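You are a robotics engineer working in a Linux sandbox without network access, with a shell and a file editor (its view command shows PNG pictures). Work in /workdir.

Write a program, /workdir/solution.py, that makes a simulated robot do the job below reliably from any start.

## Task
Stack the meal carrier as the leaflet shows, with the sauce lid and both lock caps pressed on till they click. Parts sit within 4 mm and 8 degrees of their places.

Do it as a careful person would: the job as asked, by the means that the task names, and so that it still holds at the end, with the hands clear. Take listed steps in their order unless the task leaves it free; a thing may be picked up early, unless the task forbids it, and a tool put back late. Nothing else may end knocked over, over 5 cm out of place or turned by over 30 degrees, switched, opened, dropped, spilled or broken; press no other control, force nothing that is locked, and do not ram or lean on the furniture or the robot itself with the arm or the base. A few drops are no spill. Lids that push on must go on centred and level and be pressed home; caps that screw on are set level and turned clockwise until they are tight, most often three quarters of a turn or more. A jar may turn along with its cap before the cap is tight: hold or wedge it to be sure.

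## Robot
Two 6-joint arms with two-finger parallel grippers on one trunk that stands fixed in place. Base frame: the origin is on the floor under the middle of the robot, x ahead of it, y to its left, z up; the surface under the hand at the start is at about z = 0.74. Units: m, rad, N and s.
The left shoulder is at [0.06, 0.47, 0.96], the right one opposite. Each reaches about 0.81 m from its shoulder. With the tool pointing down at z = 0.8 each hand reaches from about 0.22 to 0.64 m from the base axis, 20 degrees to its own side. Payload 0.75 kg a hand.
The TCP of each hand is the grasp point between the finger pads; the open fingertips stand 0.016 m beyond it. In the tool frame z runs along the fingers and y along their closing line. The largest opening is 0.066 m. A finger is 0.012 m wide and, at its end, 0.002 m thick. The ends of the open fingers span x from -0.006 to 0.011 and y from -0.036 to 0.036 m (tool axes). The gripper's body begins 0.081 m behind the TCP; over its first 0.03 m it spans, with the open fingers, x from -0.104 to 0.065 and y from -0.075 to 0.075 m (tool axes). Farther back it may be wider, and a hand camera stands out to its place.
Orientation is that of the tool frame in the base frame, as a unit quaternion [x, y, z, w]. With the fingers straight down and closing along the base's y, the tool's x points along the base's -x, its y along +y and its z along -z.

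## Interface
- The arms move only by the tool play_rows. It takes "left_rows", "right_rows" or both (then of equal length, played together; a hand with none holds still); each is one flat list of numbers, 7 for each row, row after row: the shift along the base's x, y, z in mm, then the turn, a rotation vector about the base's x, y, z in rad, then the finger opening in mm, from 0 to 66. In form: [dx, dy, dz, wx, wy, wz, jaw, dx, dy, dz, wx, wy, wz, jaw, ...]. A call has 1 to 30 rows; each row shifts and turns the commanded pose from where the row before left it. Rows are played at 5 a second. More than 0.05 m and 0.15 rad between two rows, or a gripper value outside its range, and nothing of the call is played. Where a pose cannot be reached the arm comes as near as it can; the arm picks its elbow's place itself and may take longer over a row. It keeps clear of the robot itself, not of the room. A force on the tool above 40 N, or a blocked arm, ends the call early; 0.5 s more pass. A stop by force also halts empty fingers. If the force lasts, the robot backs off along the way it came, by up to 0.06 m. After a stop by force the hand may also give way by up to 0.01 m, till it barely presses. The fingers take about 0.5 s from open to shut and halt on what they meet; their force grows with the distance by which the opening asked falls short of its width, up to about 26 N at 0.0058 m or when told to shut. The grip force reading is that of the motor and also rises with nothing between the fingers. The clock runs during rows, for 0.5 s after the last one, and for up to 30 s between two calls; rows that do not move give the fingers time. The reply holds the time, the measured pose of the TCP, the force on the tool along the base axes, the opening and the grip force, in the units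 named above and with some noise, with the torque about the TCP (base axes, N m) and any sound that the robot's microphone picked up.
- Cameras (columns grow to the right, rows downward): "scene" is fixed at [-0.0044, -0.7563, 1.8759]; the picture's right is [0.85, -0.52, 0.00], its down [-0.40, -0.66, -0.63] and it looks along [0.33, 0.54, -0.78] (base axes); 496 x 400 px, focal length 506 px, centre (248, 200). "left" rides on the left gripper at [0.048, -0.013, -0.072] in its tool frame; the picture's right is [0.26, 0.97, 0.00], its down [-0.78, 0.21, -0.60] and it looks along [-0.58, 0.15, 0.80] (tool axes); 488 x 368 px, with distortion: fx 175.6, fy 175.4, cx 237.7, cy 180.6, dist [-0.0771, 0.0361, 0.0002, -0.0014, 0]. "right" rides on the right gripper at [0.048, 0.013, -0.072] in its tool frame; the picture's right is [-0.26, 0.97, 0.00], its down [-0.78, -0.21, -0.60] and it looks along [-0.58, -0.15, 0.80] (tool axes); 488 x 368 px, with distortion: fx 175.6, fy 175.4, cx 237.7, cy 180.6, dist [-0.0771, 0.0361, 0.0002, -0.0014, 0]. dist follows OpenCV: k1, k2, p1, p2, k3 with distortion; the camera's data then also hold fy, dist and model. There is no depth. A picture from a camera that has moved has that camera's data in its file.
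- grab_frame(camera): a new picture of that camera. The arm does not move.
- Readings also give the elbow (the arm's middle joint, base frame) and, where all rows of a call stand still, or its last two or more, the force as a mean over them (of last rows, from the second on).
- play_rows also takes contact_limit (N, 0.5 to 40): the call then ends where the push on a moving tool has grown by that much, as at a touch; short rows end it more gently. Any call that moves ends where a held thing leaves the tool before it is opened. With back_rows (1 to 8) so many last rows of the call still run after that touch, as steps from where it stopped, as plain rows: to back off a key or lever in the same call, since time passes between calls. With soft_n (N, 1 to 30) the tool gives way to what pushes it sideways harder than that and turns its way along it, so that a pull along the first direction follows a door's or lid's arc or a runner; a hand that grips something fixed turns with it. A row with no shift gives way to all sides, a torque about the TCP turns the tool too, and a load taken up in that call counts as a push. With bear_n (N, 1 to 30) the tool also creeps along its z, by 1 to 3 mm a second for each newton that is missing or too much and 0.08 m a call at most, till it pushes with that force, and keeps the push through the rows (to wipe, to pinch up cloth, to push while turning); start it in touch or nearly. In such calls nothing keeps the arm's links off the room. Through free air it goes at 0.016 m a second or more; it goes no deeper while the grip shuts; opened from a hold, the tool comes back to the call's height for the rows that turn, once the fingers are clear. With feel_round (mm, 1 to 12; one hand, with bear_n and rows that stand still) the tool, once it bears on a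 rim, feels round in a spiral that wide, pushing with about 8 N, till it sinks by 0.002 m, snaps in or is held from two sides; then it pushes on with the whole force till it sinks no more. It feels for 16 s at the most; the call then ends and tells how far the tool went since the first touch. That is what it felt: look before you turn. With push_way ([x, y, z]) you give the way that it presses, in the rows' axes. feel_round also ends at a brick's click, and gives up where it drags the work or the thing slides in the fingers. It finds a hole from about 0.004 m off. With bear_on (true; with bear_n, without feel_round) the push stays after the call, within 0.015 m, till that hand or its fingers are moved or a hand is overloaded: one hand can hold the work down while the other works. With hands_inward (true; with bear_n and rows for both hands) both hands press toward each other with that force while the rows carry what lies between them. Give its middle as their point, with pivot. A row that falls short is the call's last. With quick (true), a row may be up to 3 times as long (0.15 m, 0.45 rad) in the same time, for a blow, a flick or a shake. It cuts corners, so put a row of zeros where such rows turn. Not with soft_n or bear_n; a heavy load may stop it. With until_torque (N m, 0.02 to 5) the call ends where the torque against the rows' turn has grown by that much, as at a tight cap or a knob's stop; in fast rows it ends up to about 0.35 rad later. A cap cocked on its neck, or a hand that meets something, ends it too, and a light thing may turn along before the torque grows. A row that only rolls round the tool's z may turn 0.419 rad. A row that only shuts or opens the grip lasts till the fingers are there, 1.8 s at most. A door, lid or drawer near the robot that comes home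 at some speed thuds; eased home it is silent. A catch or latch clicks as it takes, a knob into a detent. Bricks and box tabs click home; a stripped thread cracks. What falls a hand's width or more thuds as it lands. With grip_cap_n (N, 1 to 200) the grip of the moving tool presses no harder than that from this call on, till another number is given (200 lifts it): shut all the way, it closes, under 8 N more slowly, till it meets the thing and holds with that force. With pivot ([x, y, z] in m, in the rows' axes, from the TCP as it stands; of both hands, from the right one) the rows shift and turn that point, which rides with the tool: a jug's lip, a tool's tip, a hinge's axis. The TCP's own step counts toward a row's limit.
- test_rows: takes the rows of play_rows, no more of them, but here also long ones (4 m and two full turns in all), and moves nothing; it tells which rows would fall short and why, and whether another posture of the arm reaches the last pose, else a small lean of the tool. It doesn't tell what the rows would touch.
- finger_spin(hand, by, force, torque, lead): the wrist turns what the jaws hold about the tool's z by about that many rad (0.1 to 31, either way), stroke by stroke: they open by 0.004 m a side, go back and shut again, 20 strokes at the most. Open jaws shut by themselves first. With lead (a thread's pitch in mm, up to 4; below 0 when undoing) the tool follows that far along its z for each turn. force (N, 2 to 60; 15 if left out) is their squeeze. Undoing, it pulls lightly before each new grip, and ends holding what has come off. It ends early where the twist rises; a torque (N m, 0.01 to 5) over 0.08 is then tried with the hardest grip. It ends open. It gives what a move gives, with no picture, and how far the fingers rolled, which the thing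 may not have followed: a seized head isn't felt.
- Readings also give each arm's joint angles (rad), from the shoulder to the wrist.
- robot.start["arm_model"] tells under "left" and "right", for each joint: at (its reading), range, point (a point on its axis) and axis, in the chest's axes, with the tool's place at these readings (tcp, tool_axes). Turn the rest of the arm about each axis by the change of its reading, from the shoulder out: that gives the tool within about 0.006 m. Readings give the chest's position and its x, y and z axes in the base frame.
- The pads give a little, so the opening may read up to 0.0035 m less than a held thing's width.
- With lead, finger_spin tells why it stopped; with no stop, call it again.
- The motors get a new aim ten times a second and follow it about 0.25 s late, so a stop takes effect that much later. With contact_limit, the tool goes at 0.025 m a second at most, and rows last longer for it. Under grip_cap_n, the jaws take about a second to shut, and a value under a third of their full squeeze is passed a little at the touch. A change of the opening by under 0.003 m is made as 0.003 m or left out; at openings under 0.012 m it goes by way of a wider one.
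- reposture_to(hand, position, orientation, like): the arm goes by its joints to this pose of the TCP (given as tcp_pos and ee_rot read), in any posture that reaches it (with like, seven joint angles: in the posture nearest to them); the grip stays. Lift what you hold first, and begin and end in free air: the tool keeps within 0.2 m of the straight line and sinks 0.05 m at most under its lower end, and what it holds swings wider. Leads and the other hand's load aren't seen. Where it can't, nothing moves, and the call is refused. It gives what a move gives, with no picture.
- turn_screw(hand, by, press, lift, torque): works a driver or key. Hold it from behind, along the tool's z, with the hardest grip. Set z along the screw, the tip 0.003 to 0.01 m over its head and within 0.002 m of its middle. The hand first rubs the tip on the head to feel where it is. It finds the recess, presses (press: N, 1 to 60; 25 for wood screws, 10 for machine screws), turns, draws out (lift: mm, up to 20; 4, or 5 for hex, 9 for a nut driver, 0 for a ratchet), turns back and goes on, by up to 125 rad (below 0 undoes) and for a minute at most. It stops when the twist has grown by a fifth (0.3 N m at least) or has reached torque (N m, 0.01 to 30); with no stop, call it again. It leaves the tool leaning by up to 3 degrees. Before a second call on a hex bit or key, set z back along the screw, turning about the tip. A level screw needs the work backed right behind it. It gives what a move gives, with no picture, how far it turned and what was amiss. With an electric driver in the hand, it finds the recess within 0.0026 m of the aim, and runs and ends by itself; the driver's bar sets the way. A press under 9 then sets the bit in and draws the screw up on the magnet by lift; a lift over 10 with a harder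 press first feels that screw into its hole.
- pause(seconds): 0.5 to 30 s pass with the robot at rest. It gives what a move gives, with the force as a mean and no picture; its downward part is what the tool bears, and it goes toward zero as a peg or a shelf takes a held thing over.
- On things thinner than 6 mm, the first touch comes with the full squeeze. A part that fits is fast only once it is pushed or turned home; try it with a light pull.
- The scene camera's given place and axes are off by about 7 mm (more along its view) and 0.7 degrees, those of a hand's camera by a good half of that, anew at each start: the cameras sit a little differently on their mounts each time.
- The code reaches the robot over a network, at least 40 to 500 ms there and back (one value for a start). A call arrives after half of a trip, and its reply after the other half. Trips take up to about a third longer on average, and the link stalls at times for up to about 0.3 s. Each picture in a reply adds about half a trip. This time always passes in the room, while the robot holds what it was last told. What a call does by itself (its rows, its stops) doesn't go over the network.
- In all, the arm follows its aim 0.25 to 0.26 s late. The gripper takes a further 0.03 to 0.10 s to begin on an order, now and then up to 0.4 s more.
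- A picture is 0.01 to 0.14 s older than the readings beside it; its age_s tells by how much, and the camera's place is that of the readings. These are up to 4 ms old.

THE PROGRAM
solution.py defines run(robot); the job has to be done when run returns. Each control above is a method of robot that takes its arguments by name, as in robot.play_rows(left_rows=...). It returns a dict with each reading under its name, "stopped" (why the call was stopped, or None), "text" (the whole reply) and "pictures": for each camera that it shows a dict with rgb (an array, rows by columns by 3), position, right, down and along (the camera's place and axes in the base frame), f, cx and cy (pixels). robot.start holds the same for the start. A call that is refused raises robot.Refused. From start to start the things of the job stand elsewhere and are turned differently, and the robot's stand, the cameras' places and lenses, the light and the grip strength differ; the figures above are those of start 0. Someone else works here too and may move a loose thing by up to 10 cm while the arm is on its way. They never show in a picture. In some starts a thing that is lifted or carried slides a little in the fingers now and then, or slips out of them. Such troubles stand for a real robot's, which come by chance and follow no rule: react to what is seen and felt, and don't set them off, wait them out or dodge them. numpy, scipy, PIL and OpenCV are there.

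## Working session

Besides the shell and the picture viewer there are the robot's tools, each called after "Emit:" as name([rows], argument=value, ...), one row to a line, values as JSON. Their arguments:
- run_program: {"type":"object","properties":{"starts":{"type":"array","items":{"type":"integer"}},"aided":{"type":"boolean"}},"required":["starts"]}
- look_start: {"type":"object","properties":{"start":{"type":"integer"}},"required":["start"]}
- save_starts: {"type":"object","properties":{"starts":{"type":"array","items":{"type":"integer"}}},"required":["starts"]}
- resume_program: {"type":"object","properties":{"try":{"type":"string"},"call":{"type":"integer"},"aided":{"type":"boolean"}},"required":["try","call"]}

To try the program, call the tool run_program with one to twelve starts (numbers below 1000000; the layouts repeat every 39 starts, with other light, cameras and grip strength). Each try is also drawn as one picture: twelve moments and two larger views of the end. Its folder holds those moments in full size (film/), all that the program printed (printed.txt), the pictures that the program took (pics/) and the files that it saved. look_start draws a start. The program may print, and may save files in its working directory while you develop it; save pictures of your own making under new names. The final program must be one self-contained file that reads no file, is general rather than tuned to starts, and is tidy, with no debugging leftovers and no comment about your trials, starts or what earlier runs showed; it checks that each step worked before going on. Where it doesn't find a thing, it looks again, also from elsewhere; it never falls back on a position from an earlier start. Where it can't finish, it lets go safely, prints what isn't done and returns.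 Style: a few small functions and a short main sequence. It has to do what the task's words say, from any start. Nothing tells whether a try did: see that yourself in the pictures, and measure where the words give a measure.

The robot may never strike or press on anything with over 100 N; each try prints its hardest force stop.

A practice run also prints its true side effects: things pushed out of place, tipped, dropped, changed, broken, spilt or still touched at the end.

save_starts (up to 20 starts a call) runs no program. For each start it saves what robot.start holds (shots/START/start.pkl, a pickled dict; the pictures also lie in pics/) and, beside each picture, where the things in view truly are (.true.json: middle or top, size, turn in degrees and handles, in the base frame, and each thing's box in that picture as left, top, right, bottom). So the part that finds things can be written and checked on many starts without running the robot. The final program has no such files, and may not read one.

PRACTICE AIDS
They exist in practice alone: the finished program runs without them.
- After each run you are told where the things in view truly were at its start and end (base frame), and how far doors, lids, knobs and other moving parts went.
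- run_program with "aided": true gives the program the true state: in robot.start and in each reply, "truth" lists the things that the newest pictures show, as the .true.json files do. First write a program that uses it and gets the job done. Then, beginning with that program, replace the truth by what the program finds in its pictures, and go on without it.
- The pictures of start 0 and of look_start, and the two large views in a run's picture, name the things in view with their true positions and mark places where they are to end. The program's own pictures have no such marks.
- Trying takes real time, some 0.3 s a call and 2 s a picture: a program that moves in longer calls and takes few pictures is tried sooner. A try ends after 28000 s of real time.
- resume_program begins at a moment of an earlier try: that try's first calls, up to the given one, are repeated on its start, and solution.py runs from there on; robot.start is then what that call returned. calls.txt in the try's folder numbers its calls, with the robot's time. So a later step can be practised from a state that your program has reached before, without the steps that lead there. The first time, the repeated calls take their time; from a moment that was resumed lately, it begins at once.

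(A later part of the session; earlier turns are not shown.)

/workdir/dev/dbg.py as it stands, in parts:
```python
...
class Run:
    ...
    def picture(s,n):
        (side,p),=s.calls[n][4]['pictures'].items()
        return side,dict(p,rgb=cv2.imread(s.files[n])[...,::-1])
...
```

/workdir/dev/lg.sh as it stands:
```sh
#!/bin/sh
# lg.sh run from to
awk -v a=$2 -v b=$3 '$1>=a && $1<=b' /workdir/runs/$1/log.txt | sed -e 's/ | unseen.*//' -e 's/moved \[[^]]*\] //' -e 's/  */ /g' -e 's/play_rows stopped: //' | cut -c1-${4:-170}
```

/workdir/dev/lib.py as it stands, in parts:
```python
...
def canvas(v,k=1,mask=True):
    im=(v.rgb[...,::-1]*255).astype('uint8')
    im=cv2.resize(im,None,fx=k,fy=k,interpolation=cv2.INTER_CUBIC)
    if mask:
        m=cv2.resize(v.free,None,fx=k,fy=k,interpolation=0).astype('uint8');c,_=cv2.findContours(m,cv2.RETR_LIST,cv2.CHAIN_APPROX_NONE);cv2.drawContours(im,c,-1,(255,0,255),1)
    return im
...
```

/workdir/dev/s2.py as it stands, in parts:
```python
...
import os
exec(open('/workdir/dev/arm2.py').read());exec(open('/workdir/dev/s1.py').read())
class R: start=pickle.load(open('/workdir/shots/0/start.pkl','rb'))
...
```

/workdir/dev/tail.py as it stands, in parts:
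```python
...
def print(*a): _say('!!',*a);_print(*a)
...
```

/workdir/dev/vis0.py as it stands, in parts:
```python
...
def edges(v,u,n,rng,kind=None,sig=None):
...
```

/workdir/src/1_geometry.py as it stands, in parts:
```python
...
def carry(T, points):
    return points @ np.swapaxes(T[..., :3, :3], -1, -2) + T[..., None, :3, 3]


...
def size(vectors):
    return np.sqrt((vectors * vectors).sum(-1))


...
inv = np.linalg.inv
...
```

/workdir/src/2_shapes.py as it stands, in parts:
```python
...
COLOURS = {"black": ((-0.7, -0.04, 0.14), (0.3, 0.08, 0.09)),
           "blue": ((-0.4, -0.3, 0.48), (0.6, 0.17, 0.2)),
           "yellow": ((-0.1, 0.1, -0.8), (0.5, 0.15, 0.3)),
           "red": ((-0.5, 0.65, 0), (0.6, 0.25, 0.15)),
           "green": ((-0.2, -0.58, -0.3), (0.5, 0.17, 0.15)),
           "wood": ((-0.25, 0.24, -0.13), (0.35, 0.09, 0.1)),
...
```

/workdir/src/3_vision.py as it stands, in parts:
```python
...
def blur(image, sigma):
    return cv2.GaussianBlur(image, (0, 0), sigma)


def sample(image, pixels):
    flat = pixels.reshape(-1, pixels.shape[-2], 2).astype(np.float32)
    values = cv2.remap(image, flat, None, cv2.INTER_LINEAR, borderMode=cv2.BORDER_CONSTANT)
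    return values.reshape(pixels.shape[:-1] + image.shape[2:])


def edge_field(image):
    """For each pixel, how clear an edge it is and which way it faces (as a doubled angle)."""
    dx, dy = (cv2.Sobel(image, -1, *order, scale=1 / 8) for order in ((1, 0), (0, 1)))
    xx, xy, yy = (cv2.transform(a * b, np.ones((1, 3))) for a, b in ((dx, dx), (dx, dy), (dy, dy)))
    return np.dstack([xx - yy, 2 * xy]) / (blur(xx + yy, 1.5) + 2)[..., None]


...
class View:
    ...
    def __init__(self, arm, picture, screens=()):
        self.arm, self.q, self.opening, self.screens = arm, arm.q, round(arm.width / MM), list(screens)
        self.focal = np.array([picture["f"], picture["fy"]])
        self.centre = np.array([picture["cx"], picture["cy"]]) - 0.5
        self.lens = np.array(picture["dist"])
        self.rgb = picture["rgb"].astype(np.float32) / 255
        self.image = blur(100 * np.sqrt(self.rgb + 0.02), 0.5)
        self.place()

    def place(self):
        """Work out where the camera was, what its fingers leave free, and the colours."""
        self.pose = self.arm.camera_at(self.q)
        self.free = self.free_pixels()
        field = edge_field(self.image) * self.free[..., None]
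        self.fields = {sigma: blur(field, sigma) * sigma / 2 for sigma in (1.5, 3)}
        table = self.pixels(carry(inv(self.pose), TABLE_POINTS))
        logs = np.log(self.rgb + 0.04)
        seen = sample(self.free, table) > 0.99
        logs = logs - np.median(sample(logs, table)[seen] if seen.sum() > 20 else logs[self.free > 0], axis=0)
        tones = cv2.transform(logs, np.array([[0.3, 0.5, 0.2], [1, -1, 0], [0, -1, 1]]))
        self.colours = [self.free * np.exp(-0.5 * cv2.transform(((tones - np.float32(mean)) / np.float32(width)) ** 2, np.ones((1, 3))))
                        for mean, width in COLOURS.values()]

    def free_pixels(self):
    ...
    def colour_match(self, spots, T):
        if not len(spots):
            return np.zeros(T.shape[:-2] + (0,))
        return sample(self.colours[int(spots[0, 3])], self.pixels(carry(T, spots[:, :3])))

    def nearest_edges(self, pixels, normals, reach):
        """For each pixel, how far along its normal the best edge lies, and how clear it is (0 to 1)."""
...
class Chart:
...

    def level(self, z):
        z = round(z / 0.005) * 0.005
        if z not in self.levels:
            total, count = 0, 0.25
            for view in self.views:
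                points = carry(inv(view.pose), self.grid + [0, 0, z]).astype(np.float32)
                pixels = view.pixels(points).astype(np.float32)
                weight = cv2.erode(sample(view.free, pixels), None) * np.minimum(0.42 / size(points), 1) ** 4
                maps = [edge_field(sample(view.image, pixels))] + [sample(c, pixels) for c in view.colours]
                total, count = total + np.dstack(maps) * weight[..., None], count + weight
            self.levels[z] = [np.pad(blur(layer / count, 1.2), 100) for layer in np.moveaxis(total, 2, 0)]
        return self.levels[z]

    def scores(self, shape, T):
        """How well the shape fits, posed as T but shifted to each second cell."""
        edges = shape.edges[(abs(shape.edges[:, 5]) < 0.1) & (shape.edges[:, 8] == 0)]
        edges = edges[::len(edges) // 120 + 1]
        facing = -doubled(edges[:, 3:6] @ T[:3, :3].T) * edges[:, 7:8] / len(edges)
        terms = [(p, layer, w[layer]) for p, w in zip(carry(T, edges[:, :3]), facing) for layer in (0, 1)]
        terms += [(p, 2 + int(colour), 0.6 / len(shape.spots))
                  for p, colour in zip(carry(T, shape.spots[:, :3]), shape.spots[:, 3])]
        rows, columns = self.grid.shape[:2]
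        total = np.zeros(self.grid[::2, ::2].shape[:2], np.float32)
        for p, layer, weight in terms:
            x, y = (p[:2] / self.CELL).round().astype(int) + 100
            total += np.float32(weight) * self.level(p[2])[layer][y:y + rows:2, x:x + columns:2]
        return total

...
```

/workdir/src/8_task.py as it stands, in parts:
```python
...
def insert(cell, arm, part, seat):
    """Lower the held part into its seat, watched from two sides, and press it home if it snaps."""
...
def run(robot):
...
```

```bash
cd /workdir; dev/lg.sh 024_start31 260 600 165 | sed -e 's/true\[[^]]*\] //g' -e 's/ y0.0//g'
```

```text
 262 507.6 look l q0.80 w103 sauce tub err[-0.7 -1.9 -0.0] t0/0 foot740
 264 511.4 look l q0.78 w107 sauce tub err[-0.6 -2.2 -0.0] t0/0 foot740
 266 514.3 look l q0.65 w112 sauce tub err[-0.6 -2.2 -0.1] t0/0 foot740
 266 514.3 home [-0.3 0.0 -0.7] [0.0 0.3 0.1]
 267 516.6 width 38.2
 269 518.9 look l q0.63 w72 sauce tub err[0.0 -2.8 0.7] t1/1 foot780
 271 523.0 look l q0.68 w72 sauce tub err[-0.7 -2.7 1.7] t1/0 foot941 | q0.70 yellow pot err[-0.4 -3.0 1.6] y-0.6 t1/0 foot802
 275 537.1 look l q0.71 w72 sauce tub err[-0.8 -2.9 0.0] t1/0 foot821 | q0.53 yellow pot err[-0.2 -2.6 1.6] y-0.7 t0/0 foot802
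 276 537.1 look r q0.33 w57 sauce tub err[-0.2 -2.2 0.8] t1/0 foot820 | q0.48 yellow pot err[0.4 -1.9 1.4] y-0.6 t0/0 foot802
 283 547.6 home [-0.3 -0.1 0.4] [0.0 0.1 -0.1]
 285 551.9 press 2 [-0.3 0.2 -2.1] [0.3 0.2 0.1]
 286 551.9 look l q0.71 w72 sauce tub err[-0.3 -2.3 -0.0] t1/0 foot808 | q0.49 yellow pot err[0.3 -1.9 1.4] y-0.7 t0/0 foot802
 287 551.9 look r q0.31 w49 sauce tub err[-0.3 -2.3 0.0] t1/0 foot807 | q0.44 yellow pot err[1.1 -1.1 2.8] y-0.4 t1/0 foot802
 288 555.8 press 0 [0.1 1.5 -2.3] [0.4 0.0 0.2]
 288 555.8 release
 291 559.2 look l q0.83 w105 sauce tub err[0.7 -1.0 1.0] t3/0 foot805 | q0.61 yellow pot err[1.0 -1.2 2.1] y-0.4 t1/0 foot802
 292 559.2 look r q0.51 w79 sauce tub err[0.8 -0.9 2.1] t2/0 foot805 | q0.47 yellow pot err[1.0 -1.3 2.4] y-0.4 t1/0 foot802
 292 559.2 STACK sauce lid
 292 559.2 find sauce lid
 297 575.6 search sauce lid 0.47 [665 -368 744]
 297 575.6 aside sauce lid
 297 575.6 pick sauce lid right tilt 11
 299 592.3 look r q0.71 w63 sauce lid err[0.3 -5.9 -3.4] t14/14 foot739
 301 595.6 look r q0.65 w65 sauce lid err[0.1 -5.8 -2.6] t14/14 foot739
 303 598.5 look r q0.57 w70 sauce lid err[-0.1 -5.8 -2.2] t14/14 foot739
 304 600.4 home [0.2 -0.4 1.3] [0.3 -0.6 0.0]
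 305 602.0 width 45.7
 307 604.0 look r q0.72 w49 sauce lid err[0.1 -6.3 -2.4] t14/14 foot779
 309 610.1 look r q0.65 w47 sauce lid err[-2.2 -3.3 -1.0] t1/1 foot781
 311 616.4 press 1 [-0.9 0.5 -1.9] [0.2 0.3 0.5]
 311 616.4 release
 314 620.1 look r q0.64 w70 sauce lid err[-2.3 -4.3 -0.3] t0/0 foot740
 314 620.1 pick sauce lid right tilt 0
 316 624.4 look r q0.53 w64 sauce lid err[-2.5 -4.5 -0.4] t0/0 foot740
 318 628.3 look r q0.63 w65 sauce lid err[-2.6 -4.6 -0.5] t0/0 foot740
 320 631.1 look r q0.65 w66 sauce lid err[-2.6 -4.6 -0.5] t0/0 foot740
 321 633.0 home [-0.2 0.4 0.9] [0.3 -0.1 -0.1]
 322 634.6 width 45.7
 324 636.6 look r q0.65 w49 sauce lid err[-2.9 -4.3 -0.1] t1/0 foot781
 326 641.1 look r q0.69 w49 sauce lid err[1.4 -1.8 0.6] t2/2 foot943
 330 653.0 look r q0.58 w49 sauce lid err[1.6 -2.7 0.7] t2/1 foot837
 331 653.0 look l q0.68 w57 sauce lid err[0.5 -2.1 1.0] t1/1 foot837
 336 660.9 home [0.1 -0.0 1.2] [-0.3 0.2 -0.0]
 338 665.1 press 2 [0.1 0.6 0.4] [-0.0 -0.2 0.2]
 339 665.1 look r q0.58 w49 sauce lid err[0.9 -2.0 0.5] t2/2 foot827
 340 665.1 look l q0.48 w57 sauce lid err[0.4 -1.8 0.2] t3/2 foot827
 341 668.6 press 7 [-0.2 0.5 1.0] [-0.0 0.2 0.1]
 342 670.8 * None heard: snap 
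 342 670.8 press 10 [0.0 1.0 2.0] [0.2 -0.0 0.1]
 343 673.0 press 0 [-0.2 0.4 0.6] [0.2 -0.0 0.1]
 343 673.0 release
 346 676.3 look r q0.54 w62 sauce lid err[-0.4 -1.6 1.7] t2/0 foot827
 347 676.3 look l q0.54 w70 sauce lid err[-0.5 -1.6 1.8] t0/0 foot827
 347 676.3 STACK lid
 347 676.3 pick lid right tilt 0
 350 686.4 look r q0.63 w177 lid err[-1.7 -4.5 0.2] t0/0 foot740
 352 690.0 look r q0.63 w168 lid err[-1.6 -4.4 0.3] t0/0 foot740
 354 693.0 look r q0.62 w164 lid err[-1.5 -4.6 0.3] t0/0 foot740
 355 694.9 home [0.2 0.2 -1.3] [-0.1 -0.5 -0.4]
 356 696.5 width 17.5
 358 698.6 look r q0.46 w121 lid err[-1.7 -5.3 0.2] t1/1 foot782
 360 703.8 look r q0.68 w119 lid err[0.5 -3.0 1.3] t1/1 foot940
 364 714.7 look r q0.69 w120 lid err[0.1 -2.5 1.8] t0/0 foot862 | q0.33 yellow pot err[0.1 -2.2 1.8] y-0.8 t1/0 foot802
 365 714.7 look l q0.55 w165 lid err[-0.3 -2.4 1.7] t0/0 foot862 | q0.48 yellow pot err[0.0 -2.8 1.9] y-0.9 t0/0 foot802
 369 721.7 home [0.3 0.2 1.0] [-0.2 0.1 -0.1]
 371 726.5 press 2 [0.3 0.5 -1.1] [0.1 0.1 -0.1]
 372 726.5 look r q0.67 w120 lid err[-0.3 -2.7 1.5] t0/0 foot844 | q0.49 yellow pot err[-0.4 -2.6 1.8] y-0.0 t0/0 foot802
 373 726.5 look l q0.50 w164 lid err[-1.0 -2.4 1.4] t0/0 foot843 | q0.55 yellow pot err[-0.9 -2.3 2.1] y0.3 t0/0 foot802
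 374 730.4 press 0 [-0.7 1.3 0.0] [0.1 0.0 0.1]
 374 730.4 release
 377 733.7 look r q0.63 w173 lid err[-0.5 -1.8 -0.2] t1/0 foot843 | q0.31 yellow pot err[-0.9 -2.4 2.0] y0.3 t0/0 foot802
 378 733.7 look l q0.56 w186 lid err[-0.9 -1.4 1.7] t0/0 foot843 | q0.56 yellow pot err[-1.3 -2.4 2.5] y0.4 t0/0 foot802
 378 733.7 STACK red pot
 378 733.7 pick red pot left tilt 0
 381 742.6 look l q0.60 w266 red pot err[2.2 -2.1 0.8] y-0.7 t0/0 foot740
 383 746.4 look l q0.59 w263 red pot err[2.2 -1.8 0.8] y-0.8 t0/0 foot740
 385 749.3 look l q0.55 w179 red pot err[2.1 -1.7 0.9] y-0.7 t0/0 foot740
 385 749.3 home [-0.1 -0.0 -1.4] [-0.1 -0.1 0.3]
 386 751.6 width 1.9
 388 753.7 look l q0.66 w87 red pot err[2.0 -1.5 0.2] y0.3 t1/0 foot778
 390 760.9 look l q0.68 w85 red pot err[-0.0 -2.8 0.8] y0.2 t1/1 foot943 | q0.68 frame err[-1.4 -2.0 0.2] y0.3 t0/0 foot740
 394 770.3 look l q0.68 w84 red pot err[-0.8 -2.5 0.6] y0.3 t0/1 foot907 | q0.68 frame err[-1.4 -2.3 0.2] y0.4 t0/0 foot740
 395 770.3 look r q0.45 w295 red pot err[-0.2 -1.6 0.6] y0.9 t1/1 foot907 | q0.49 frame err[0.3 -4.1 -0.1] y4.0 t0/0 foot740
 400 778.4 home [-0.3 -0.1 0.1] [0.2 -0.0 -0.1]
 402 783.4 press 2 [0.1 1.2 -3.9] [0.3 0.2 -0.1]
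 403 783.4 look l q0.70 w85 red pot err[1.2 -3.1 1.1] y0.5 t14/14 foot863 | q0.63 frame err[0.1 -2.8 0.2] y0.7 t0/0 foot740
 404 783.4 look r q0.41 w271 red pot err[1.2 -3.0 1.9] y1.4 t15/14 foot863 | q0.45 frame err[0.5 -3.0 0.3] y0.7 t0/0 foot740
 406 787.9 look l q0.67 w106 red pot err[1.1 -3.0 1.9] y0.1 t2/2 foot902 | q0.57 frame err[0.4 -2.9 0.3] y1.1 t0/0 foot740
 407 787.9 look r q0.46 w294 red pot err[1.1 -1.6 3.2] y1.0 t2/2 foot902 | q0.50 frame err[0.9 -2.9 0.3] y0.7 t0/0 foot740
 411 794.8 home [-0.2 -0.2 1.0] [-0.3 0.1 0.0]
 413 799.5 press 2 [0.7 -0.3 1.6] [-0.0 -0.2 -0.4]
 414 799.5 look l q0.60 w124 red pot err[0.4 -1.5 3.4] y0.2 t1/0 foot877 | q0.66 frame err[0.7 -2.9 0.4] y0.7 t0/0 foot740
 415 799.5 look r q0.42 w270 red pot err[1.2 -1.3 2.9] y0.5 t0/0 foot877 | q0.48 frame err[1.1 -2.6 0.6] y0.8 t0/0 foot740
 417 805.8 press 2 [-0.5 -0.2 -2.1] [-0.1 -0.2 0.0]
 418 808.1 press 0 [-0.5 0.1 -2.1] [-0.2 0.0 0.0]
 418 808.1 release
 421 811.3 look l q0.61 w247 red pot err[1.7 -2.8 1.2] y0.3 t1/0 foot859 | q0.51 frame err[1.0 -2.6 0.7] y0.6 t0/0 foot740
 422 811.3 look r q0.44 w245 red pot err[2.1 -2.5 1.4] y0.7 t1/0 foot859 | q0.44 frame err[1.3 -2.6 0.8] y0.7 t0/0 foot740
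 422 811.3 STACK lid
 422 811.3 pick lid right tilt 15
 425 822.5 look r q0.62 w177 lid err[-0.7 -5.1 -0.2] t0/0 foot740
 427 825.8 look r q0.59 w167 lid err[-0.9 -5.2 -0.2] t0/0 foot740
 429 828.7 look r q0.56 w163 lid err[-1.1 -5.2 -0.2] t0/0 foot740
 431 831.8 home [-0.5 -0.1 -0.8] [0.2 -0.4 -0.4]
 432 833.4 width 17.5
 434 835.4 look r q0.55 w114 lid err[-0.5 -5.7 -0.2] t0/0 foot775
 436 840.8 look r q0.53 w114 lid err[1.4 -3.3 0.6] t1/1 foot943 | q0.52 red pot err[1.7 -2.5 1.4] y0.3 t1/0 foot859
 440 850.5 look r q0.53 w114 lid err[0.7 -2.8 0.6] t1/1 foot917 | q0.68 red pot err[1.5 -1.9 1.8] y0.1 t1/0 foot859
 441 850.5 look l q0.48 w153 lid err[1.5 -3.0 1.0] t1/1 foot917 | q0.52 red pot err[1.2 -2.8 1.8] y-0.1 t0/0 foot859
 446 858.7 home [-0.4 0.0 -0.0] [-0.6 0.2 -0.3]
 448 863.0 press 2 [1.1 0.7 0.9] [0.3 -0.1 0.3]
 449 863.0 look r q0.53 w114 lid err[1.1 -2.5 0.4] t0/0 foot900 | q0.66 red pot err[0.4 -2.3 1.8] y-0.4 t1/0 foot859
 450 863.0 look l q0.55 w171 lid err[0.7 -2.2 0.6] t0/0 foot900 | q0.52 red pot err[0.3 -2.3 1.9] y-0.1 t0/0 foot859
 451 866.9 press 0 [0.3 1.1 0.4] [0.4 -0.0 0.1]
 451 866.9 release
 454 870.2 look r q0.61 w177 lid err[0.3 -1.8 0.5] t0/0 foot900 | q0.49 red pot err[0.2 -2.2 2.0] y-0.1 t0/0 foot859
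 455 870.2 look l q0.62 w191 lid err[0.1 -1.8 0.9] t0/0 foot900 | q0.55 red pot err[0.2 -2.2 2.1] t0/0 foot859
 455 870.2 STACK handle
 455 870.2 pick handle left tilt 15
 458 881.9 look l q0.49 w105 handle err[1.8 -1.7 -0.0] y0.4 t0/0 foot740
 460 885.3 look l q0.47 w80 handle err[1.7 -1.5 -0.1] y0.4 t0/0 foot740
 462 888.1 look l q0.57 w72 handle err[1.5 -3.7 -0.1] y0.1 t1/0 foot740
 463 890.0 home [-0.2 0.3 0.1] [0.0 -0.6 0.1]
 464 891.6 width 16.7
 466 893.9 look l q0.76 w32 handle err[2.1 -4.3 -0.1] y-1.1 t1/0 foot780
 468 898.6 look l q0.77 w32 handle err[1.5 -2.7 1.0] y-0.3 t2/2 foot957
 472 906.0 look l q0.68 w32 handle err[2.2 -3.3 1.2] y-0.3 t0/0 foot944
 473 906.0 look r q0.43 w141 handle err[0.3 -3.1 1.0] y-0.4 t1/0 foot944 | q0.42 frame err[0.1 -2.9 0.7] y0.4 t0/0 foot740
 480 916.6 home [-0.2 -1.2 0.4] [0.6 0.3 -0.1]
 482 921.2 press 2 [1.2 0.2 -0.3] [0.2 -0.1 0.3]
 483 921.2 look l q0.73 w31 handle err[-0.7 -3.0 1.4] y-0.8 t1/0 foot916
 484 921.2 look r q0.47 w77 handle err[-1.5 -3.4 1.6] y-0.7 t0/0 foot916 | q0.34 frame err[-0.3 -3.4 0.7] y0.4 t0/0 foot740
 485 925.0 press 0 [0.5 0.3 -1.6] [0.2 0.1 0.3]
 485 925.0 release
 488 928.3 look l q0.58 w95 handle err[-1.0 -3.8 1.2] y-0.1 t0/0 foot916 | q0.38 frame err[-0.4 -3.4 0.7] y0.4 t0/0 foot740
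 489 928.3 look r q0.46 w90 handle err[-1.1 -3.8 1.5] y-0.0 t0/0 foot916 | q0.36 frame err[-0.5 -3.5 0.7] y0.4 t0/0 foot740
 489 928.3 STACK lock cap
 489 928.3 pick lock cap right tilt 15
 492 937.1 look r q0.57 w44 lock cap err[-0.9 -6.0 0.6] t0/0 foot749
 494 940.6 look r q0.64 w54 lock cap err[-0.6 -6.1 0.5] t0/0 foot749
 496 943.8 look r q0.69 w60 lock cap err[-0.4 -6.1 0.4] t0/0 foot749
 498 946.9 home [-0.1 -0.2 -0.6] [-0.2 0.6 -0.2]
 499 948.6 width 18.5
 501 950.6 look r q0.77 w28 lock cap err[0.9 -6.8 -0.9] t1/1 foot788
 503 956.6 look r q0.72 w25 lock cap err[2.3 -2.4 -0.3] t1/1 foot958 | q0.39 frame err[0.2 -2.8 0.8] y0.3 t1/0 foot740
 507 964.1 look r q0.77 w26 lock cap err[2.7 -1.6 -0.2] t0/1 foot944 | q0.44 frame err[0.4 -2.9 0.7] y0.6 t1/0 foot740
 508 964.1 look l q0.41 w42 lock cap err[1.1 -2.3 0.3] t0/1 foot944 | q0.57 frame err[-0.3 -3.5 0.4] y1.0 t1/0 foot740
 515 976.6 home [-0.7 -0.1 1.8] [-0.0 0.3 0.1]
 517 981.2 press 2 [-0.2 0.2 -0.5] [-0.1 -0.2 -0.0]
 518 981.2 look r q0.66 w25 lock cap err[1.0 -3.2 -0.2] t2/2 foot926 | q0.44 frame err[-0.3 -3.8 0.4] y0.9 t1/0 foot740
 519 981.2 look l q0.49 w43 lock cap err[0.0 -3.0 0.1] t1/2 foot926 | q0.59 frame err[-0.8 -3.3 0.3] y1.2 t1/0 foot740
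 520 985.2 * None heard: snap 
 520 985.2 press 7 [0.1 -0.3 1.1] [-0.4 -0.6 0.2]
 521 987.4 press 0 [1.0 -0.0 1.1] [-0.1 -0.4 0.1]
 521 987.4 release
 524 990.7 look r q0.51 w45 lock cap err[0.1 -1.8 0.8] t1/0 foot925 | q0.42 frame err[0.3 -3.2 0.1] y0.2 t1/0 foot740
 525 990.7 look l q0.39 w45 lock cap err[-0.3 -1.8 0.9] t1/0 foot925 | q0.50 frame err[0.0 -3.2 0.1] y0.3 t1/0 foot740
 525 990.7 STACK lock cap
 525 990.7 pick lock cap right tilt 43
 528 999.8 look r q0.62 w40 lock cap err[-0.5 -4.6 0.2] t0/0 foot740
 530 1003.0 look r q0.58 w43 lock cap err[0.7 -4.6 0.2] t0/0 foot740
 532 1005.8 look r q0.68 w45 lock cap err[1.0 -4.6 0.1] t0/0 foot740
 535 1010.1 home [0.5 0.4 2.2] [-0.2 0.2 -0.1]
 536 1011.8 width 18.4
 538 1013.8 look r q0.75 w23 lock cap err[0.7 -3.7 -0.8] t0/0 foot774
 540 1018.6 look r q0.78 w23 lock cap err[-0.0 -1.8 0.5] t1/2 foot956 | q0.60 frame err[-0.3 -3.5 0.0] t1/0 foot740
 544 1026.0 look r q0.78 w22 lock cap err[-0.7 -1.5 0.6] t1/4 foot942 | q0.58 frame err[-0.3 -3.4 -0.0] y0.1 t1/0 foot740
 545 1026.0 look l q0.54 w39 lock cap err[0.1 -1.9 0.7] t1/4 foot942 | q0.56 frame err[-0.3 -3.6 0.0] y0.2 t1/0 foot740
 551 1035.2 home [0.2 -0.0 1.1] [-0.6 0.0 0.1]
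 553 1039.3 press 2 [1.1 -0.1 -1.2] [0.3 0.3 -0.4]
 554 1039.3 look r q0.59 w22 lock cap err[-0.6 -1.7 0.9] t0/3 foot925 | q0.63 frame err[-0.3 -3.8 0.0] y0.3 t1/0 foot740
 555 1039.3 look l q0.47 w42 lock cap err[-1.4 -1.1 0.7] t1/3 foot925
 556 1043.2 * None heard: snap 
 556 1043.2 press 7 [0.8 0.2 0.2] [1.4 1.9 -0.7]
 557 1045.8 press 0 [0.7 0.5 0.2] [0.2 0.6 -0.4]
 557 1045.8 release
 560 1049.1 look r q0.34 w41 lock cap err[-0.9 -0.6 0.3] t0/0 foot925 | q0.49 frame err[-1.1 -3.2 -0.1] y0.4 t1/0 foot740
 561 1049.1 look l q0.65 w45 lock cap err[-0.9 -4.2 -1.1] t2/0 foot925
 563 1058.5 end cpu 237
```

```bash
cd /workdir; dev/lg.sh 024_start11 39 225 165 | grep -vE "home|release" | awk '/look/{ if (match($0,/q0\.[012]/) || /y-?[2-9]\./ || /t[3-9]\// || /t[1-9][0-9]\//) print; next} {print}' | grep -v press | cut -c1-170;  dev/lg.sh 024_start11 226 600 175 | sed -e 's/ y0.0//g'
```

```text
 48 115.4 width 14.9
 57 135.5 aside sauce tub
 57 135.5 pick sauce tub left tilt 15
 66 156.4 width 38.1
 75 174.8 pick frame left tilt 60
 83 191.1 width 1.2
 93 211.1 find frame
 98 227.8 search frame 0.43 [312 -2 740]
 98 227.8 STACK blue pot
 98 227.8 pick blue pot left tilt 25
 108 250.2 width 3.1
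 131 302.2 STACK divider
 131 302.2 pick divider right tilt 15
 142 331.7 width 1.9
 168 382.5 STACK lid
 168 382.5 pick lid right tilt 25
 176 405.2 width 17.4
 196 445.1 STACK yellow pot
 196 445.1 pick yellow pot left tilt 0
 204 466.4 width 2.2
 226 512.1 press 0 [-1.0 -0.6 -2.4] [0.2 0.1 0.2]
 226 512.1 release
 229 515.7 look l q0.69 w182 yellow pot err[2.2 -5.7 0.8] y0.4 t0/0 true[310 3] foot802 | q0.38 frame err[2.5 -6.0 -0.2] y-1.0 t0/0 true[310 4] foot740
 230 515.7 look r q0.43 w204 yellow pot err[2.0 -5.9 0.5] y0.4 t0/0 true[310 3] foot802 | q0.50 frame err[2.6 -6.0 -0.0] y-0.8 t0/0 true[310 4] foot740
 230 515.7 STACK sauce tub
 230 515.7 pick sauce tub left tilt 0
 233 525.8 look l q0.81 w104 sauce tub err[5.6 -5.6 -0.1] t0/0 true[466 211] foot740
 235 529.4 look l q0.82 w108 sauce tub err[5.9 -5.3 -0.1] t0/0 true[466 211] foot740
 237 532.7 look l q0.72 w112 sauce tub err[6.0 -5.0 -0.1] t0/0 true[466 211] foot740
 238 535.0 home [-0.3 -0.0 0.2] [0.0 -0.0 -0.3]
 239 537.1 width 38.4
 241 539.3 look l q0.71 w70 sauce tub err[5.5 -4.1 -0.2] t1/0 true[468 211] foot779
 243 544.7 look l q0.70 w71 sauce tub err[2.3 -5.8 -0.2] t1/1 true[310 -1] foot943 | q0.67 yellow pot err[2.0 -5.4 0.5] y-0.5 t0/0 true[310 3] foot802
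 247 559.0 look l q0.70 w71 sauce tub err[1.7 -5.0 -0.4] t1/1 true[313 4] foot819 | q0.53 yellow pot err[2.1 -4.8 0.6] y-0.6 t0/0 true[310 3] foot802
 248 559.0 look r q0.46 w66 sauce tub err[3.5 -4.3 0.6] t1/1 true[312 4] foot818 | q0.37 yellow pot err[3.1 -4.5 0.4] y-0.6 t0/0 true[310 3] foot802
 255 571.0 home [0.5 -0.4 1.8] [0.1 0.0 -0.0]
 257 575.6 press 2 [0.5 -0.5 -0.2] [-0.1 -0.1 -0.1]
 258 575.6 look l q0.64 w71 sauce tub err[2.6 -4.4 -0.6] t0/1 true[310 3] foot805 | q0.53 yellow pot err[2.8 -4.1 0.5] y-0.7 t0/0 true[310 3] foot802
 259 575.6 look r q0.35 w56 sauce tub err[3.1 -4.2 -0.6] t0/1 true[310 3] foot805 | q0.36 yellow pot err[3.6 -3.9 0.5] y-0.6 t0/0 true[310 3] foot802
 260 580.0 press 0 [-0.5 1.6 -3.7] [0.3 -0.1 -0.2]
 260 580.0 release
 263 583.6 look l q0.88 w103 sauce tub err[3.5 -3.9 -1.2] t1/0 true[310 2] foot805 | q0.60 yellow pot err[3.6 -4.0 0.4] y-0.7 t0/0 true[310 3] foot802
 264 583.6 look r q0.57 w78 sauce tub err[4.0 -2.7 1.8] t1/0 true[310 2] foot805 | q0.43 yellow pot err[4.6 -1.8 1.2] y-0.7 t0/0 true[310 3] foot802
 264 583.6 STACK sauce lid
 264 583.6 find sauce lid
 269 602.1 search sauce lid 0.43 [487 -345 747]
 269 602.1 aside sauce lid
 269 602.1 pick sauce lid right tilt 20
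 271 613.0 look r q0.55 w64 sauce lid err[0.3 -7.3 -2.5] t20/20 true[486 -339] foot738
 273 617.2 look r q0.56 w64 sauce lid err[0.3 -7.4 -2.7] t20/20 true[486 -339] foot738
 275 620.6 look r q0.47 w65 sauce lid err[0.3 -7.5 -2.5] t20/20 true[486 -339] foot738
 276 623.0 home [1.0 -0.1 0.8] [0.2 0.3 0.2]
 277 624.8 width 45.0
 279 627.0 look r q0.66 w49 sauce lid err[0.2 -7.2 -2.5] t19/20 true[483 -340] foot780
 281 634.1 look r q0.66 w50 sauce lid err[1.8 -6.4 -2.2] t0/0 true[358 -220] foot783
 283 640.6 press 1 [-0.9 -0.6 1.0] [-0.3 0.2 -0.3]
 283 640.6 release
 286 644.2 look r q0.54 w64 sauce lid err[0.6 -5.9 -0.3] t0/0 true[358 -219] foot740
 286 644.2 pick sauce lid right tilt 0
 288 650.2 look r q0.52 w64 sauce lid err[0.9 -6.1 -0.5] t0/0 true[358 -219] foot740
 290 654.7 look r q0.57 w65 sauce lid err[1.0 -6.0 -0.6] t0/0 true[358 -219] foot740
 292 658.1 look r q0.54 w67 sauce lid err[1.1 -5.9 -0.7] t0/0 true[358 -219] foot740
 292 658.1 home [0.1 -0.2 -0.4] [0.3 -0.4 0.0]
 293 660.8 width 46.2
 295 663.4 look r q0.73 w50 sauce lid err[1.8 -6.0 -1.7] t0/1 true[358 -218] foot782
 297 667.4 look r q0.63 w51 sauce lid err[3.1 -2.8 -1.3] t1/1 true[311 3] foot946
 301 680.4 look r q0.51 w51 sauce lid err[3.7 -4.0 -0.7] t1/0 true[310 2] foot836
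 302 680.4 look l q0.64 w65 sauce lid err[3.8 -7.5 1.3] t1/1 true[310 2] foot836
 309 692.2 home [-0.6 0.2 1.8] [-1.0 0.6 -0.0]
 311 696.2 press 2 [-1.9 -0.4 -3.7] [-0.4 0.3 0.0]
 312 696.2 look r q0.46 w51 sauce lid err[3.2 -6.9 -1.5] t2/13 true[312 7] foot823
 313 696.2 look l q0.43 w55 sauce lid err[3.2 -8.7 1.1] t11/13 true[312 7] foot823
 315 700.6 look r q0.51 w52 sauce lid err[4.2 -4.8 -2.8] t4/6 true[310 5] foot831
 316 700.6 look l q0.52 w62 sauce lid err[3.9 -6.6 1.1] t6/6 true[310 5] foot831
 323 712.2 home [-0.0 0.6 -1.6] [-0.2 0.4 0.3]
 325 716.6 press 2 [-2.5 -2.1 -5.3] [-0.8 0.1 0.6]
 326 716.6 look r q0.42 w50 sauce lid err[4.7 -5.3 -0.2] t7/10 true[313 8] foot825
 327 716.6 look l q0.65 w51 sauce lid err[4.1 -7.0 2.3] t10/11 true[313 8] foot825
 329 720.6 look r q0.59 w45 sauce lid err[2.8 -8.0 -0.3] t2/2 true[311 7] foot837
 330 720.6 look l q0.61 w56 sauce lid err[4.3 -7.5 1.5] t2/2 true[310 6] foot837
 337 732.9 home [0.9 0.0 -0.7] [-0.3 0.3 -0.0]
 339 737.3 press 2 [-3.0 -2.7 -7.5] [-1.1 -0.1 1.0]
 340 737.3 look r q0.59 w44 sauce lid err[4.2 -7.7 0.5] t2/3 true[298 11] foot835
 341 737.3 look l q0.56 w48 sauce lid err[4.3 -7.8 1.8] t2/3 true[298 11] foot835
 343 742.1 look r q0.60 w45 sauce lid err[3.3 -7.3 -0.7] t1/1 true[288 10] foot837
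 344 742.1 look l q0.64 w54 sauce lid err[3.4 -8.2 0.9] t2/1 true[287 10] foot838
 351 754.7 home [0.0 -0.4 -0.8] [0.2 -0.1 -0.1]
 353 758.8 press 2 [-1.0 -2.2 -10.3] [-1.0 -0.1 0.8]
 354 758.8 look r q0.43 w45 sauce lid err[2.9 -7.8 -1.3] t6/6 true[278 13] foot838
 355 758.8 look l q0.48 w38 sauce lid err[3.4 -7.7 0.4] t6/6 true[278 13] foot838
 356 763.7 !! sauce lid: it does not go in
 357 767.4 * stopped in row 10 (right hand): the held thing left the tool; the commanded pose is now the measured one heard: None 
 357 767.4 !! Not done: it slipped out of the fingers
 357 767.4 end cpu 201
```

```bash
cd /workdir; cat dev/dbg.py; python dev/dbg.py 024_start11:301,302,312,313,340,341
```

```text
"""restore a logged look and redo it offline"""
from lib import *
NAMES={'blue pot':'blue carrier pot','yellow pot':'yellow carrier pot','red pot':'red carrier pot','lid':'carrier lid','frame':'carrier frame','handle':'carrier handle','leaflet':'meal carrier leaflet','board':'drying board','divider':'pot divider'}
class Run:
    def __init__(s,name):
        s.dir='/workdir/runs/'+name;s.L=pickle.load(open(s.dir+'/log.pkl','rb'))
        s.calls={e[1]:e for e in s.L if e[0]=='call'};s.snaps={e[1]:e for e in s.L if e[0]=='snap'}
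        s.files=dict(zip([n for n,e in s.calls.items() if e[4].get('pictures')],[f for f in sorted(glob.glob(s.dir+'/pics/*.png'),key=lambda f:int(os.path.basename(f).split('_')[0])) if '/000_' not in f]))
        s.start=next(e[4] for e in s.L if e[0]=='call' and 'clock' in e[4])
    def picture(s,n):
        (side,p),=s.calls[n][4]['pictures'].items()
        return side,dict(p,rgb=cv2.imread(s.files[n])[...,::-1])
    def grab_frame(s,camera): return {'pictures':{camera:s.picture(s.n)[1]}}
    def restore(s,n):
        s.n=n;_,_,side,ip,(cov,B)=s.snaps[n]
        cell=Cell(s);list_parts(cell.world);bodies=cell.world.belief.bodies;cell.world.belief.cov=cov.copy()
        for b,d in zip(bodies,B):
            for k,v in d.items(): setattr(b,k,(None if v[1] is None else bodies[v[1]]) if isinstance(v,tuple) else v.copy() if isinstance(v,np.ndarray) else v)
            if getattr(b,'name','')=='board': b.shape=board_shape()
        s.truth=s.calls[n][4].get('truth') or []
        return cell,cell.arms[side=='right'],bodies[ip]
    def err(s,p):
        c=[t for t in s.truth if t['name']==NAMES.get(p.name,p.name)]
        if not c: return None
        X=p.pose();m=carry(X,(p.shape.skin.min(0)+p.shape.skin.max(0))[None]/2)[0];t=min(c,key=lambda t:size(m-t['centre']))
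        return ((m-t['centre'])/MM).round(1),round(tilt_of(X)/DEG),t['tilt']
def overlay(cell,view,parts,k=2,mask=False):
    im=canvas(view,k,mask)
    for p in parts:
        T=p.pose();e,sp=view.visible(p.shape,T,cell.world.screens()+view.screens)
        if len(e)<3: continue
        rel=inv(view.pose)@T;_,px,nr,w=view.trace(e,rel);off,cl=view.nearest_edges(px,nr,1.5);sup=cl/(1+(off/.83)**2)**2
        for P,u in zip(px,sup): cv2.circle(im,tuple(int(round(x)) for x in (P+.5)*k-.5),1,(0,255,0) if u>.5 else (0,255,255) if u>.2 else (0,0,255),-1)
        if len(sp):
            for P,u in zip(view.pixels(carry(rel,sp[:,:3])),view.colour_match(sp,rel)): cv2.drawMarker(im,tuple(int(round(x)) for x in (P+.5)*k-.5),(255,255,0) if u>.3 else (255,0,255),0,5)
    return im
def redo(run,n,k=2,crop=True,size_=(480,360)):
    cell,arm,part=run.restore(n);view=cell.grab(arm);cell.grab=lambda a:view;q=cell.look(arm,part)
    print(run.dir[-10:],n,part.name,q,run.err(part))
    im=overlay(cell,view,[part],k);raw=canvas(view,k,False)
    if crop:
        px=view.pixels(carry(inv(view.pose),part.skin()[::10]))*k;c=((px.min(0)+px.max(0))/2);w,h=size_
        x=int(np.clip(c[0]-w/2,0,im.shape[1]-w));y=int(np.clip(c[1]-h/2,0,im.shape[0]-h));im=im[y:y+h,x:x+w];raw=raw[y:y+h,x:x+w]
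    cv2.putText(im,'%s %d'%(run.dir.split('start')[1],n),(4,14),0,.5,(255,255,255),1)
    return raw,im
if __name__=='__main__':
    ims=[]
    for a in sys.argv[1:]:
        r,ns=a.split(':');R=Run(r)
        for n in ns.split(','): ims.append(redo(R,int(n))[1])
    tile(ims,3,'/workdir/v/dbg.png')
24_start11 301 sauce lid 0.5185061825521313 (array([ 3.7, -3.9, -0.7]), 1, 0)
24_start11 302 sauce lid 0.5950672510236976 (array([ 4.4, -5.3,  0.1]), 0, 1)
24_start11 312 sauce lid 0.4583033273769661 (array([ 3.2, -6.9, -1.5]), 2, 13)
24_start11 313 sauce lid 0.4363338087714966 (array([ 3.2, -8.7,  1. ]), 11, 13)
24_start11 340 sauce lid 0.5888751587620017 (array([ 4.2, -7.7,  0.4]), 2, 3)
24_start11 341 sauce lid 0.5928985316731673 (array([ 4.5, -8. ,  1.8]), 2, 3)
```

View /workdir/v/dbg.png

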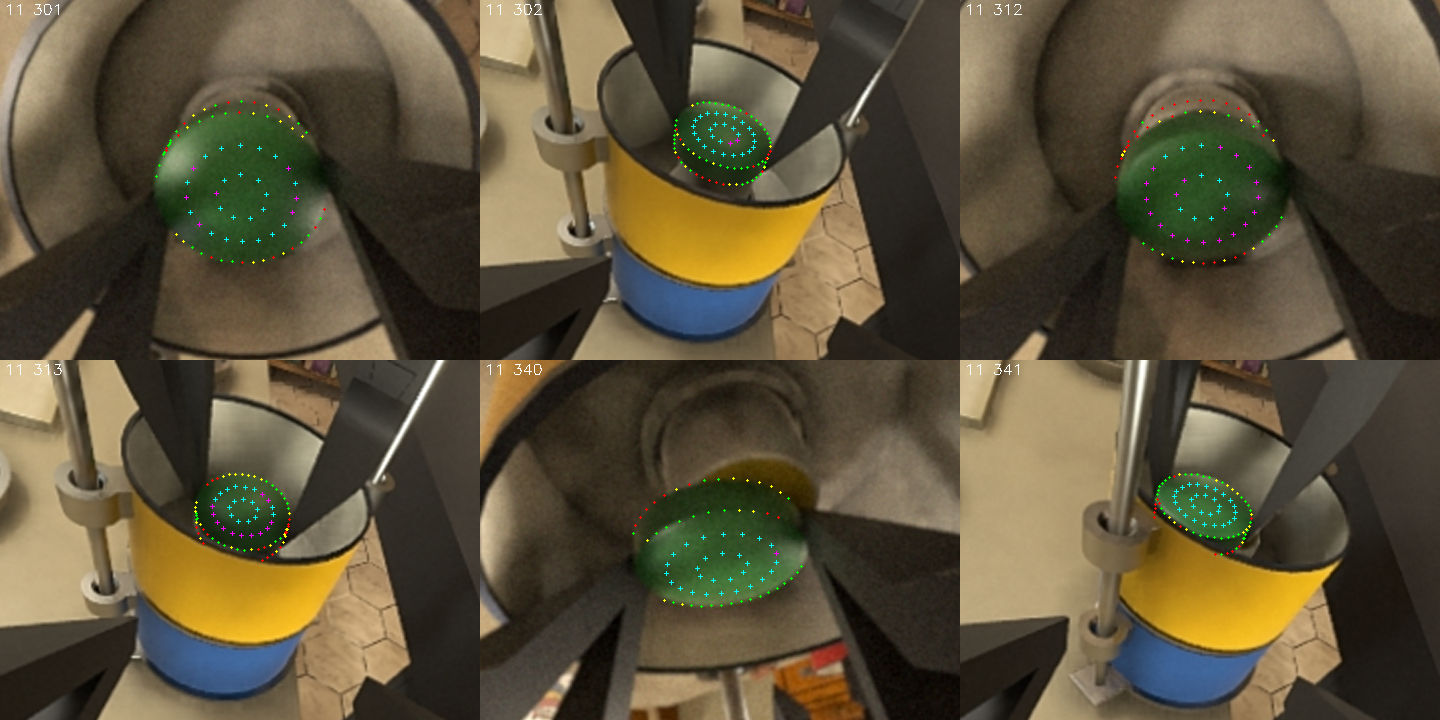

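```bash
cd /workdir; python - <<'E'
import sys; sys.path.insert(0,'/workdir/dev'); from ed import sub
sub(3,'''        self.rgb = picture["rgb"].astype(np.float32) / 255
        self.image = blur(100 * np.sqrt(self.rgb + 0.02), 0.5)
''','''        self.rgb = picture["rgb"]
        self.image = blur(100 * np.sqrt(self.rgb / np.float32(255) + 0.02), 0.5)
''')
sub(3,'''        logs = np.log(self.rgb + 0.04)
''','''        logs = np.log(self.rgb / np.float32(255) + 0.04)
''')
sub(3,'''        self.colours = [self.free * np.exp(-0.5 * cv2.transform(((tones - np.float32(mean)) / np.float32(width)) ** 2, np.ones((1, 3))))
                        for mean, width in COLOURS.values()]
''','''        misfits = (((tones - np.float32(mean)) / np.float32(width)) ** 2 for mean, width in COLOURS.values())
        self.colours = [np.uint8(255 * self.free * np.exp(-0.5 * cv2.transform(m, np.ones((1, 3))))) for m in misfits]
''')
sub(3,'''self.pixels(carry(T, spots[:, :3])))

''','''self.pixels(carry(T, spots[:, :3]))) / 255

''')
sub(3,'''    def level(self, z):
        z = round(z / 0.005) * 0.005
        if z not in self.levels:
            total, count = 0, 0.25
            for view in self.views:
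                points = carry(inv(view.pose), self.grid + [0, 0, z]).astype(np.float32)
                pixels = view.pixels(points).astype(np.float32)
                weight = cv2.erode(sample(view.free, pixels), None) * np.minimum(0.42 / size(points), 1) ** 4
                maps = [edge_field(sample(view.image, pixels))] + [sample(c, pixels) for c in view.colours]
                total, count = total + np.dstack(maps) * weight[..., None], count + weight
            self.levels[z] = [np.pad(blur(layer / count, 1.2), 100) for layer in np.moveaxis(total, 2, 0)]
        return self.levels[z]
''','''    def level(self, z, colour):
        """The map of a colour at the height z or, with no colour, the two maps of the edges."""
        z = round(z / 0.005) * 0.005
        if (z, colour) not in self.levels:
            total, count = 0, 0.25
            for view in self.views:
                points = carry(inv(view.pose), self.grid + [0, 0, z]).astype(np.float32)
                pixels = view.pixels(points).astype(np.float32)
                weight = cv2.erode(sample(view.free, pixels), None) * np.minimum(0.42 / size(points), 1) ** 4
                maps = (edge_field(sample(view.image, pixels)) if colour is None
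                        else sample(view.colours[colour], pixels)[..., None] / np.float32(255))
                total, count = total + maps * weight[..., None], count + weight
            self.levels[z, colour] = [np.pad(blur(layer / count, 1.2), 100) for layer in np.moveaxis(total, 2, 0)]
        return self.levels[z, colour]
''')
sub(3,'''        terms = [(p, layer, w[layer]) for p, w in zip(carry(T, edges[:, :3]), facing) for layer in (0, 1)]
        terms += [(p, 2 + int(colour), 0.6 / len(shape.spots))
                  for p, colour in zip(carry(T, shape.spots[:, :3]), shape.spots[:, 3])]
''','''        terms = [(p, None, layer, w[layer]) for p, w in zip(carry(T, edges[:, :3]), facing) for layer in (0, 1)]
        terms += [(p, int(colour), 0, 0.6 / len(shape.spots))
                  for p, colour in zip(carry(T, shape.spots[:, :3]), shape.spots[:, 3])]
''')
sub(3,'''        for p, layer, weight in terms:''','''        for p, colour, layer, weight in terms:''')
sub(3,'''self.level(p[2])[layer]''','''self.level(p[2], colour)[layer]''')
sub('dev/lib.py',"(v.rgb[...,::-1]*255).astype('uint8')","np.ascontiguousarray(v.rgb[...,::-1])")
E
python - <<'E'
import subprocess,resource
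r=subprocess.run('python dev/sv.py "[12]"',shell=True,capture_output=True,text=True);print(r.stdout,r.stderr)
print(resource.getrusage(resource.RUSAGE_CHILDREN).ru_maxrss/1000,'MB')
E
python -c "
import sys;sys.path.insert(0,'dev')
from lib import *
import resource;print(resource.getrusage(0).ru_maxrss/1000)"
```

```text
12 let:47 blt:49 yet:52 ret:56 lid:69 lid:68 lid:63 fre:50 bod:62 hae:46 sab:43 sad:52 lop:55 lop:46 74s
 
320.844 MB
87.244
```

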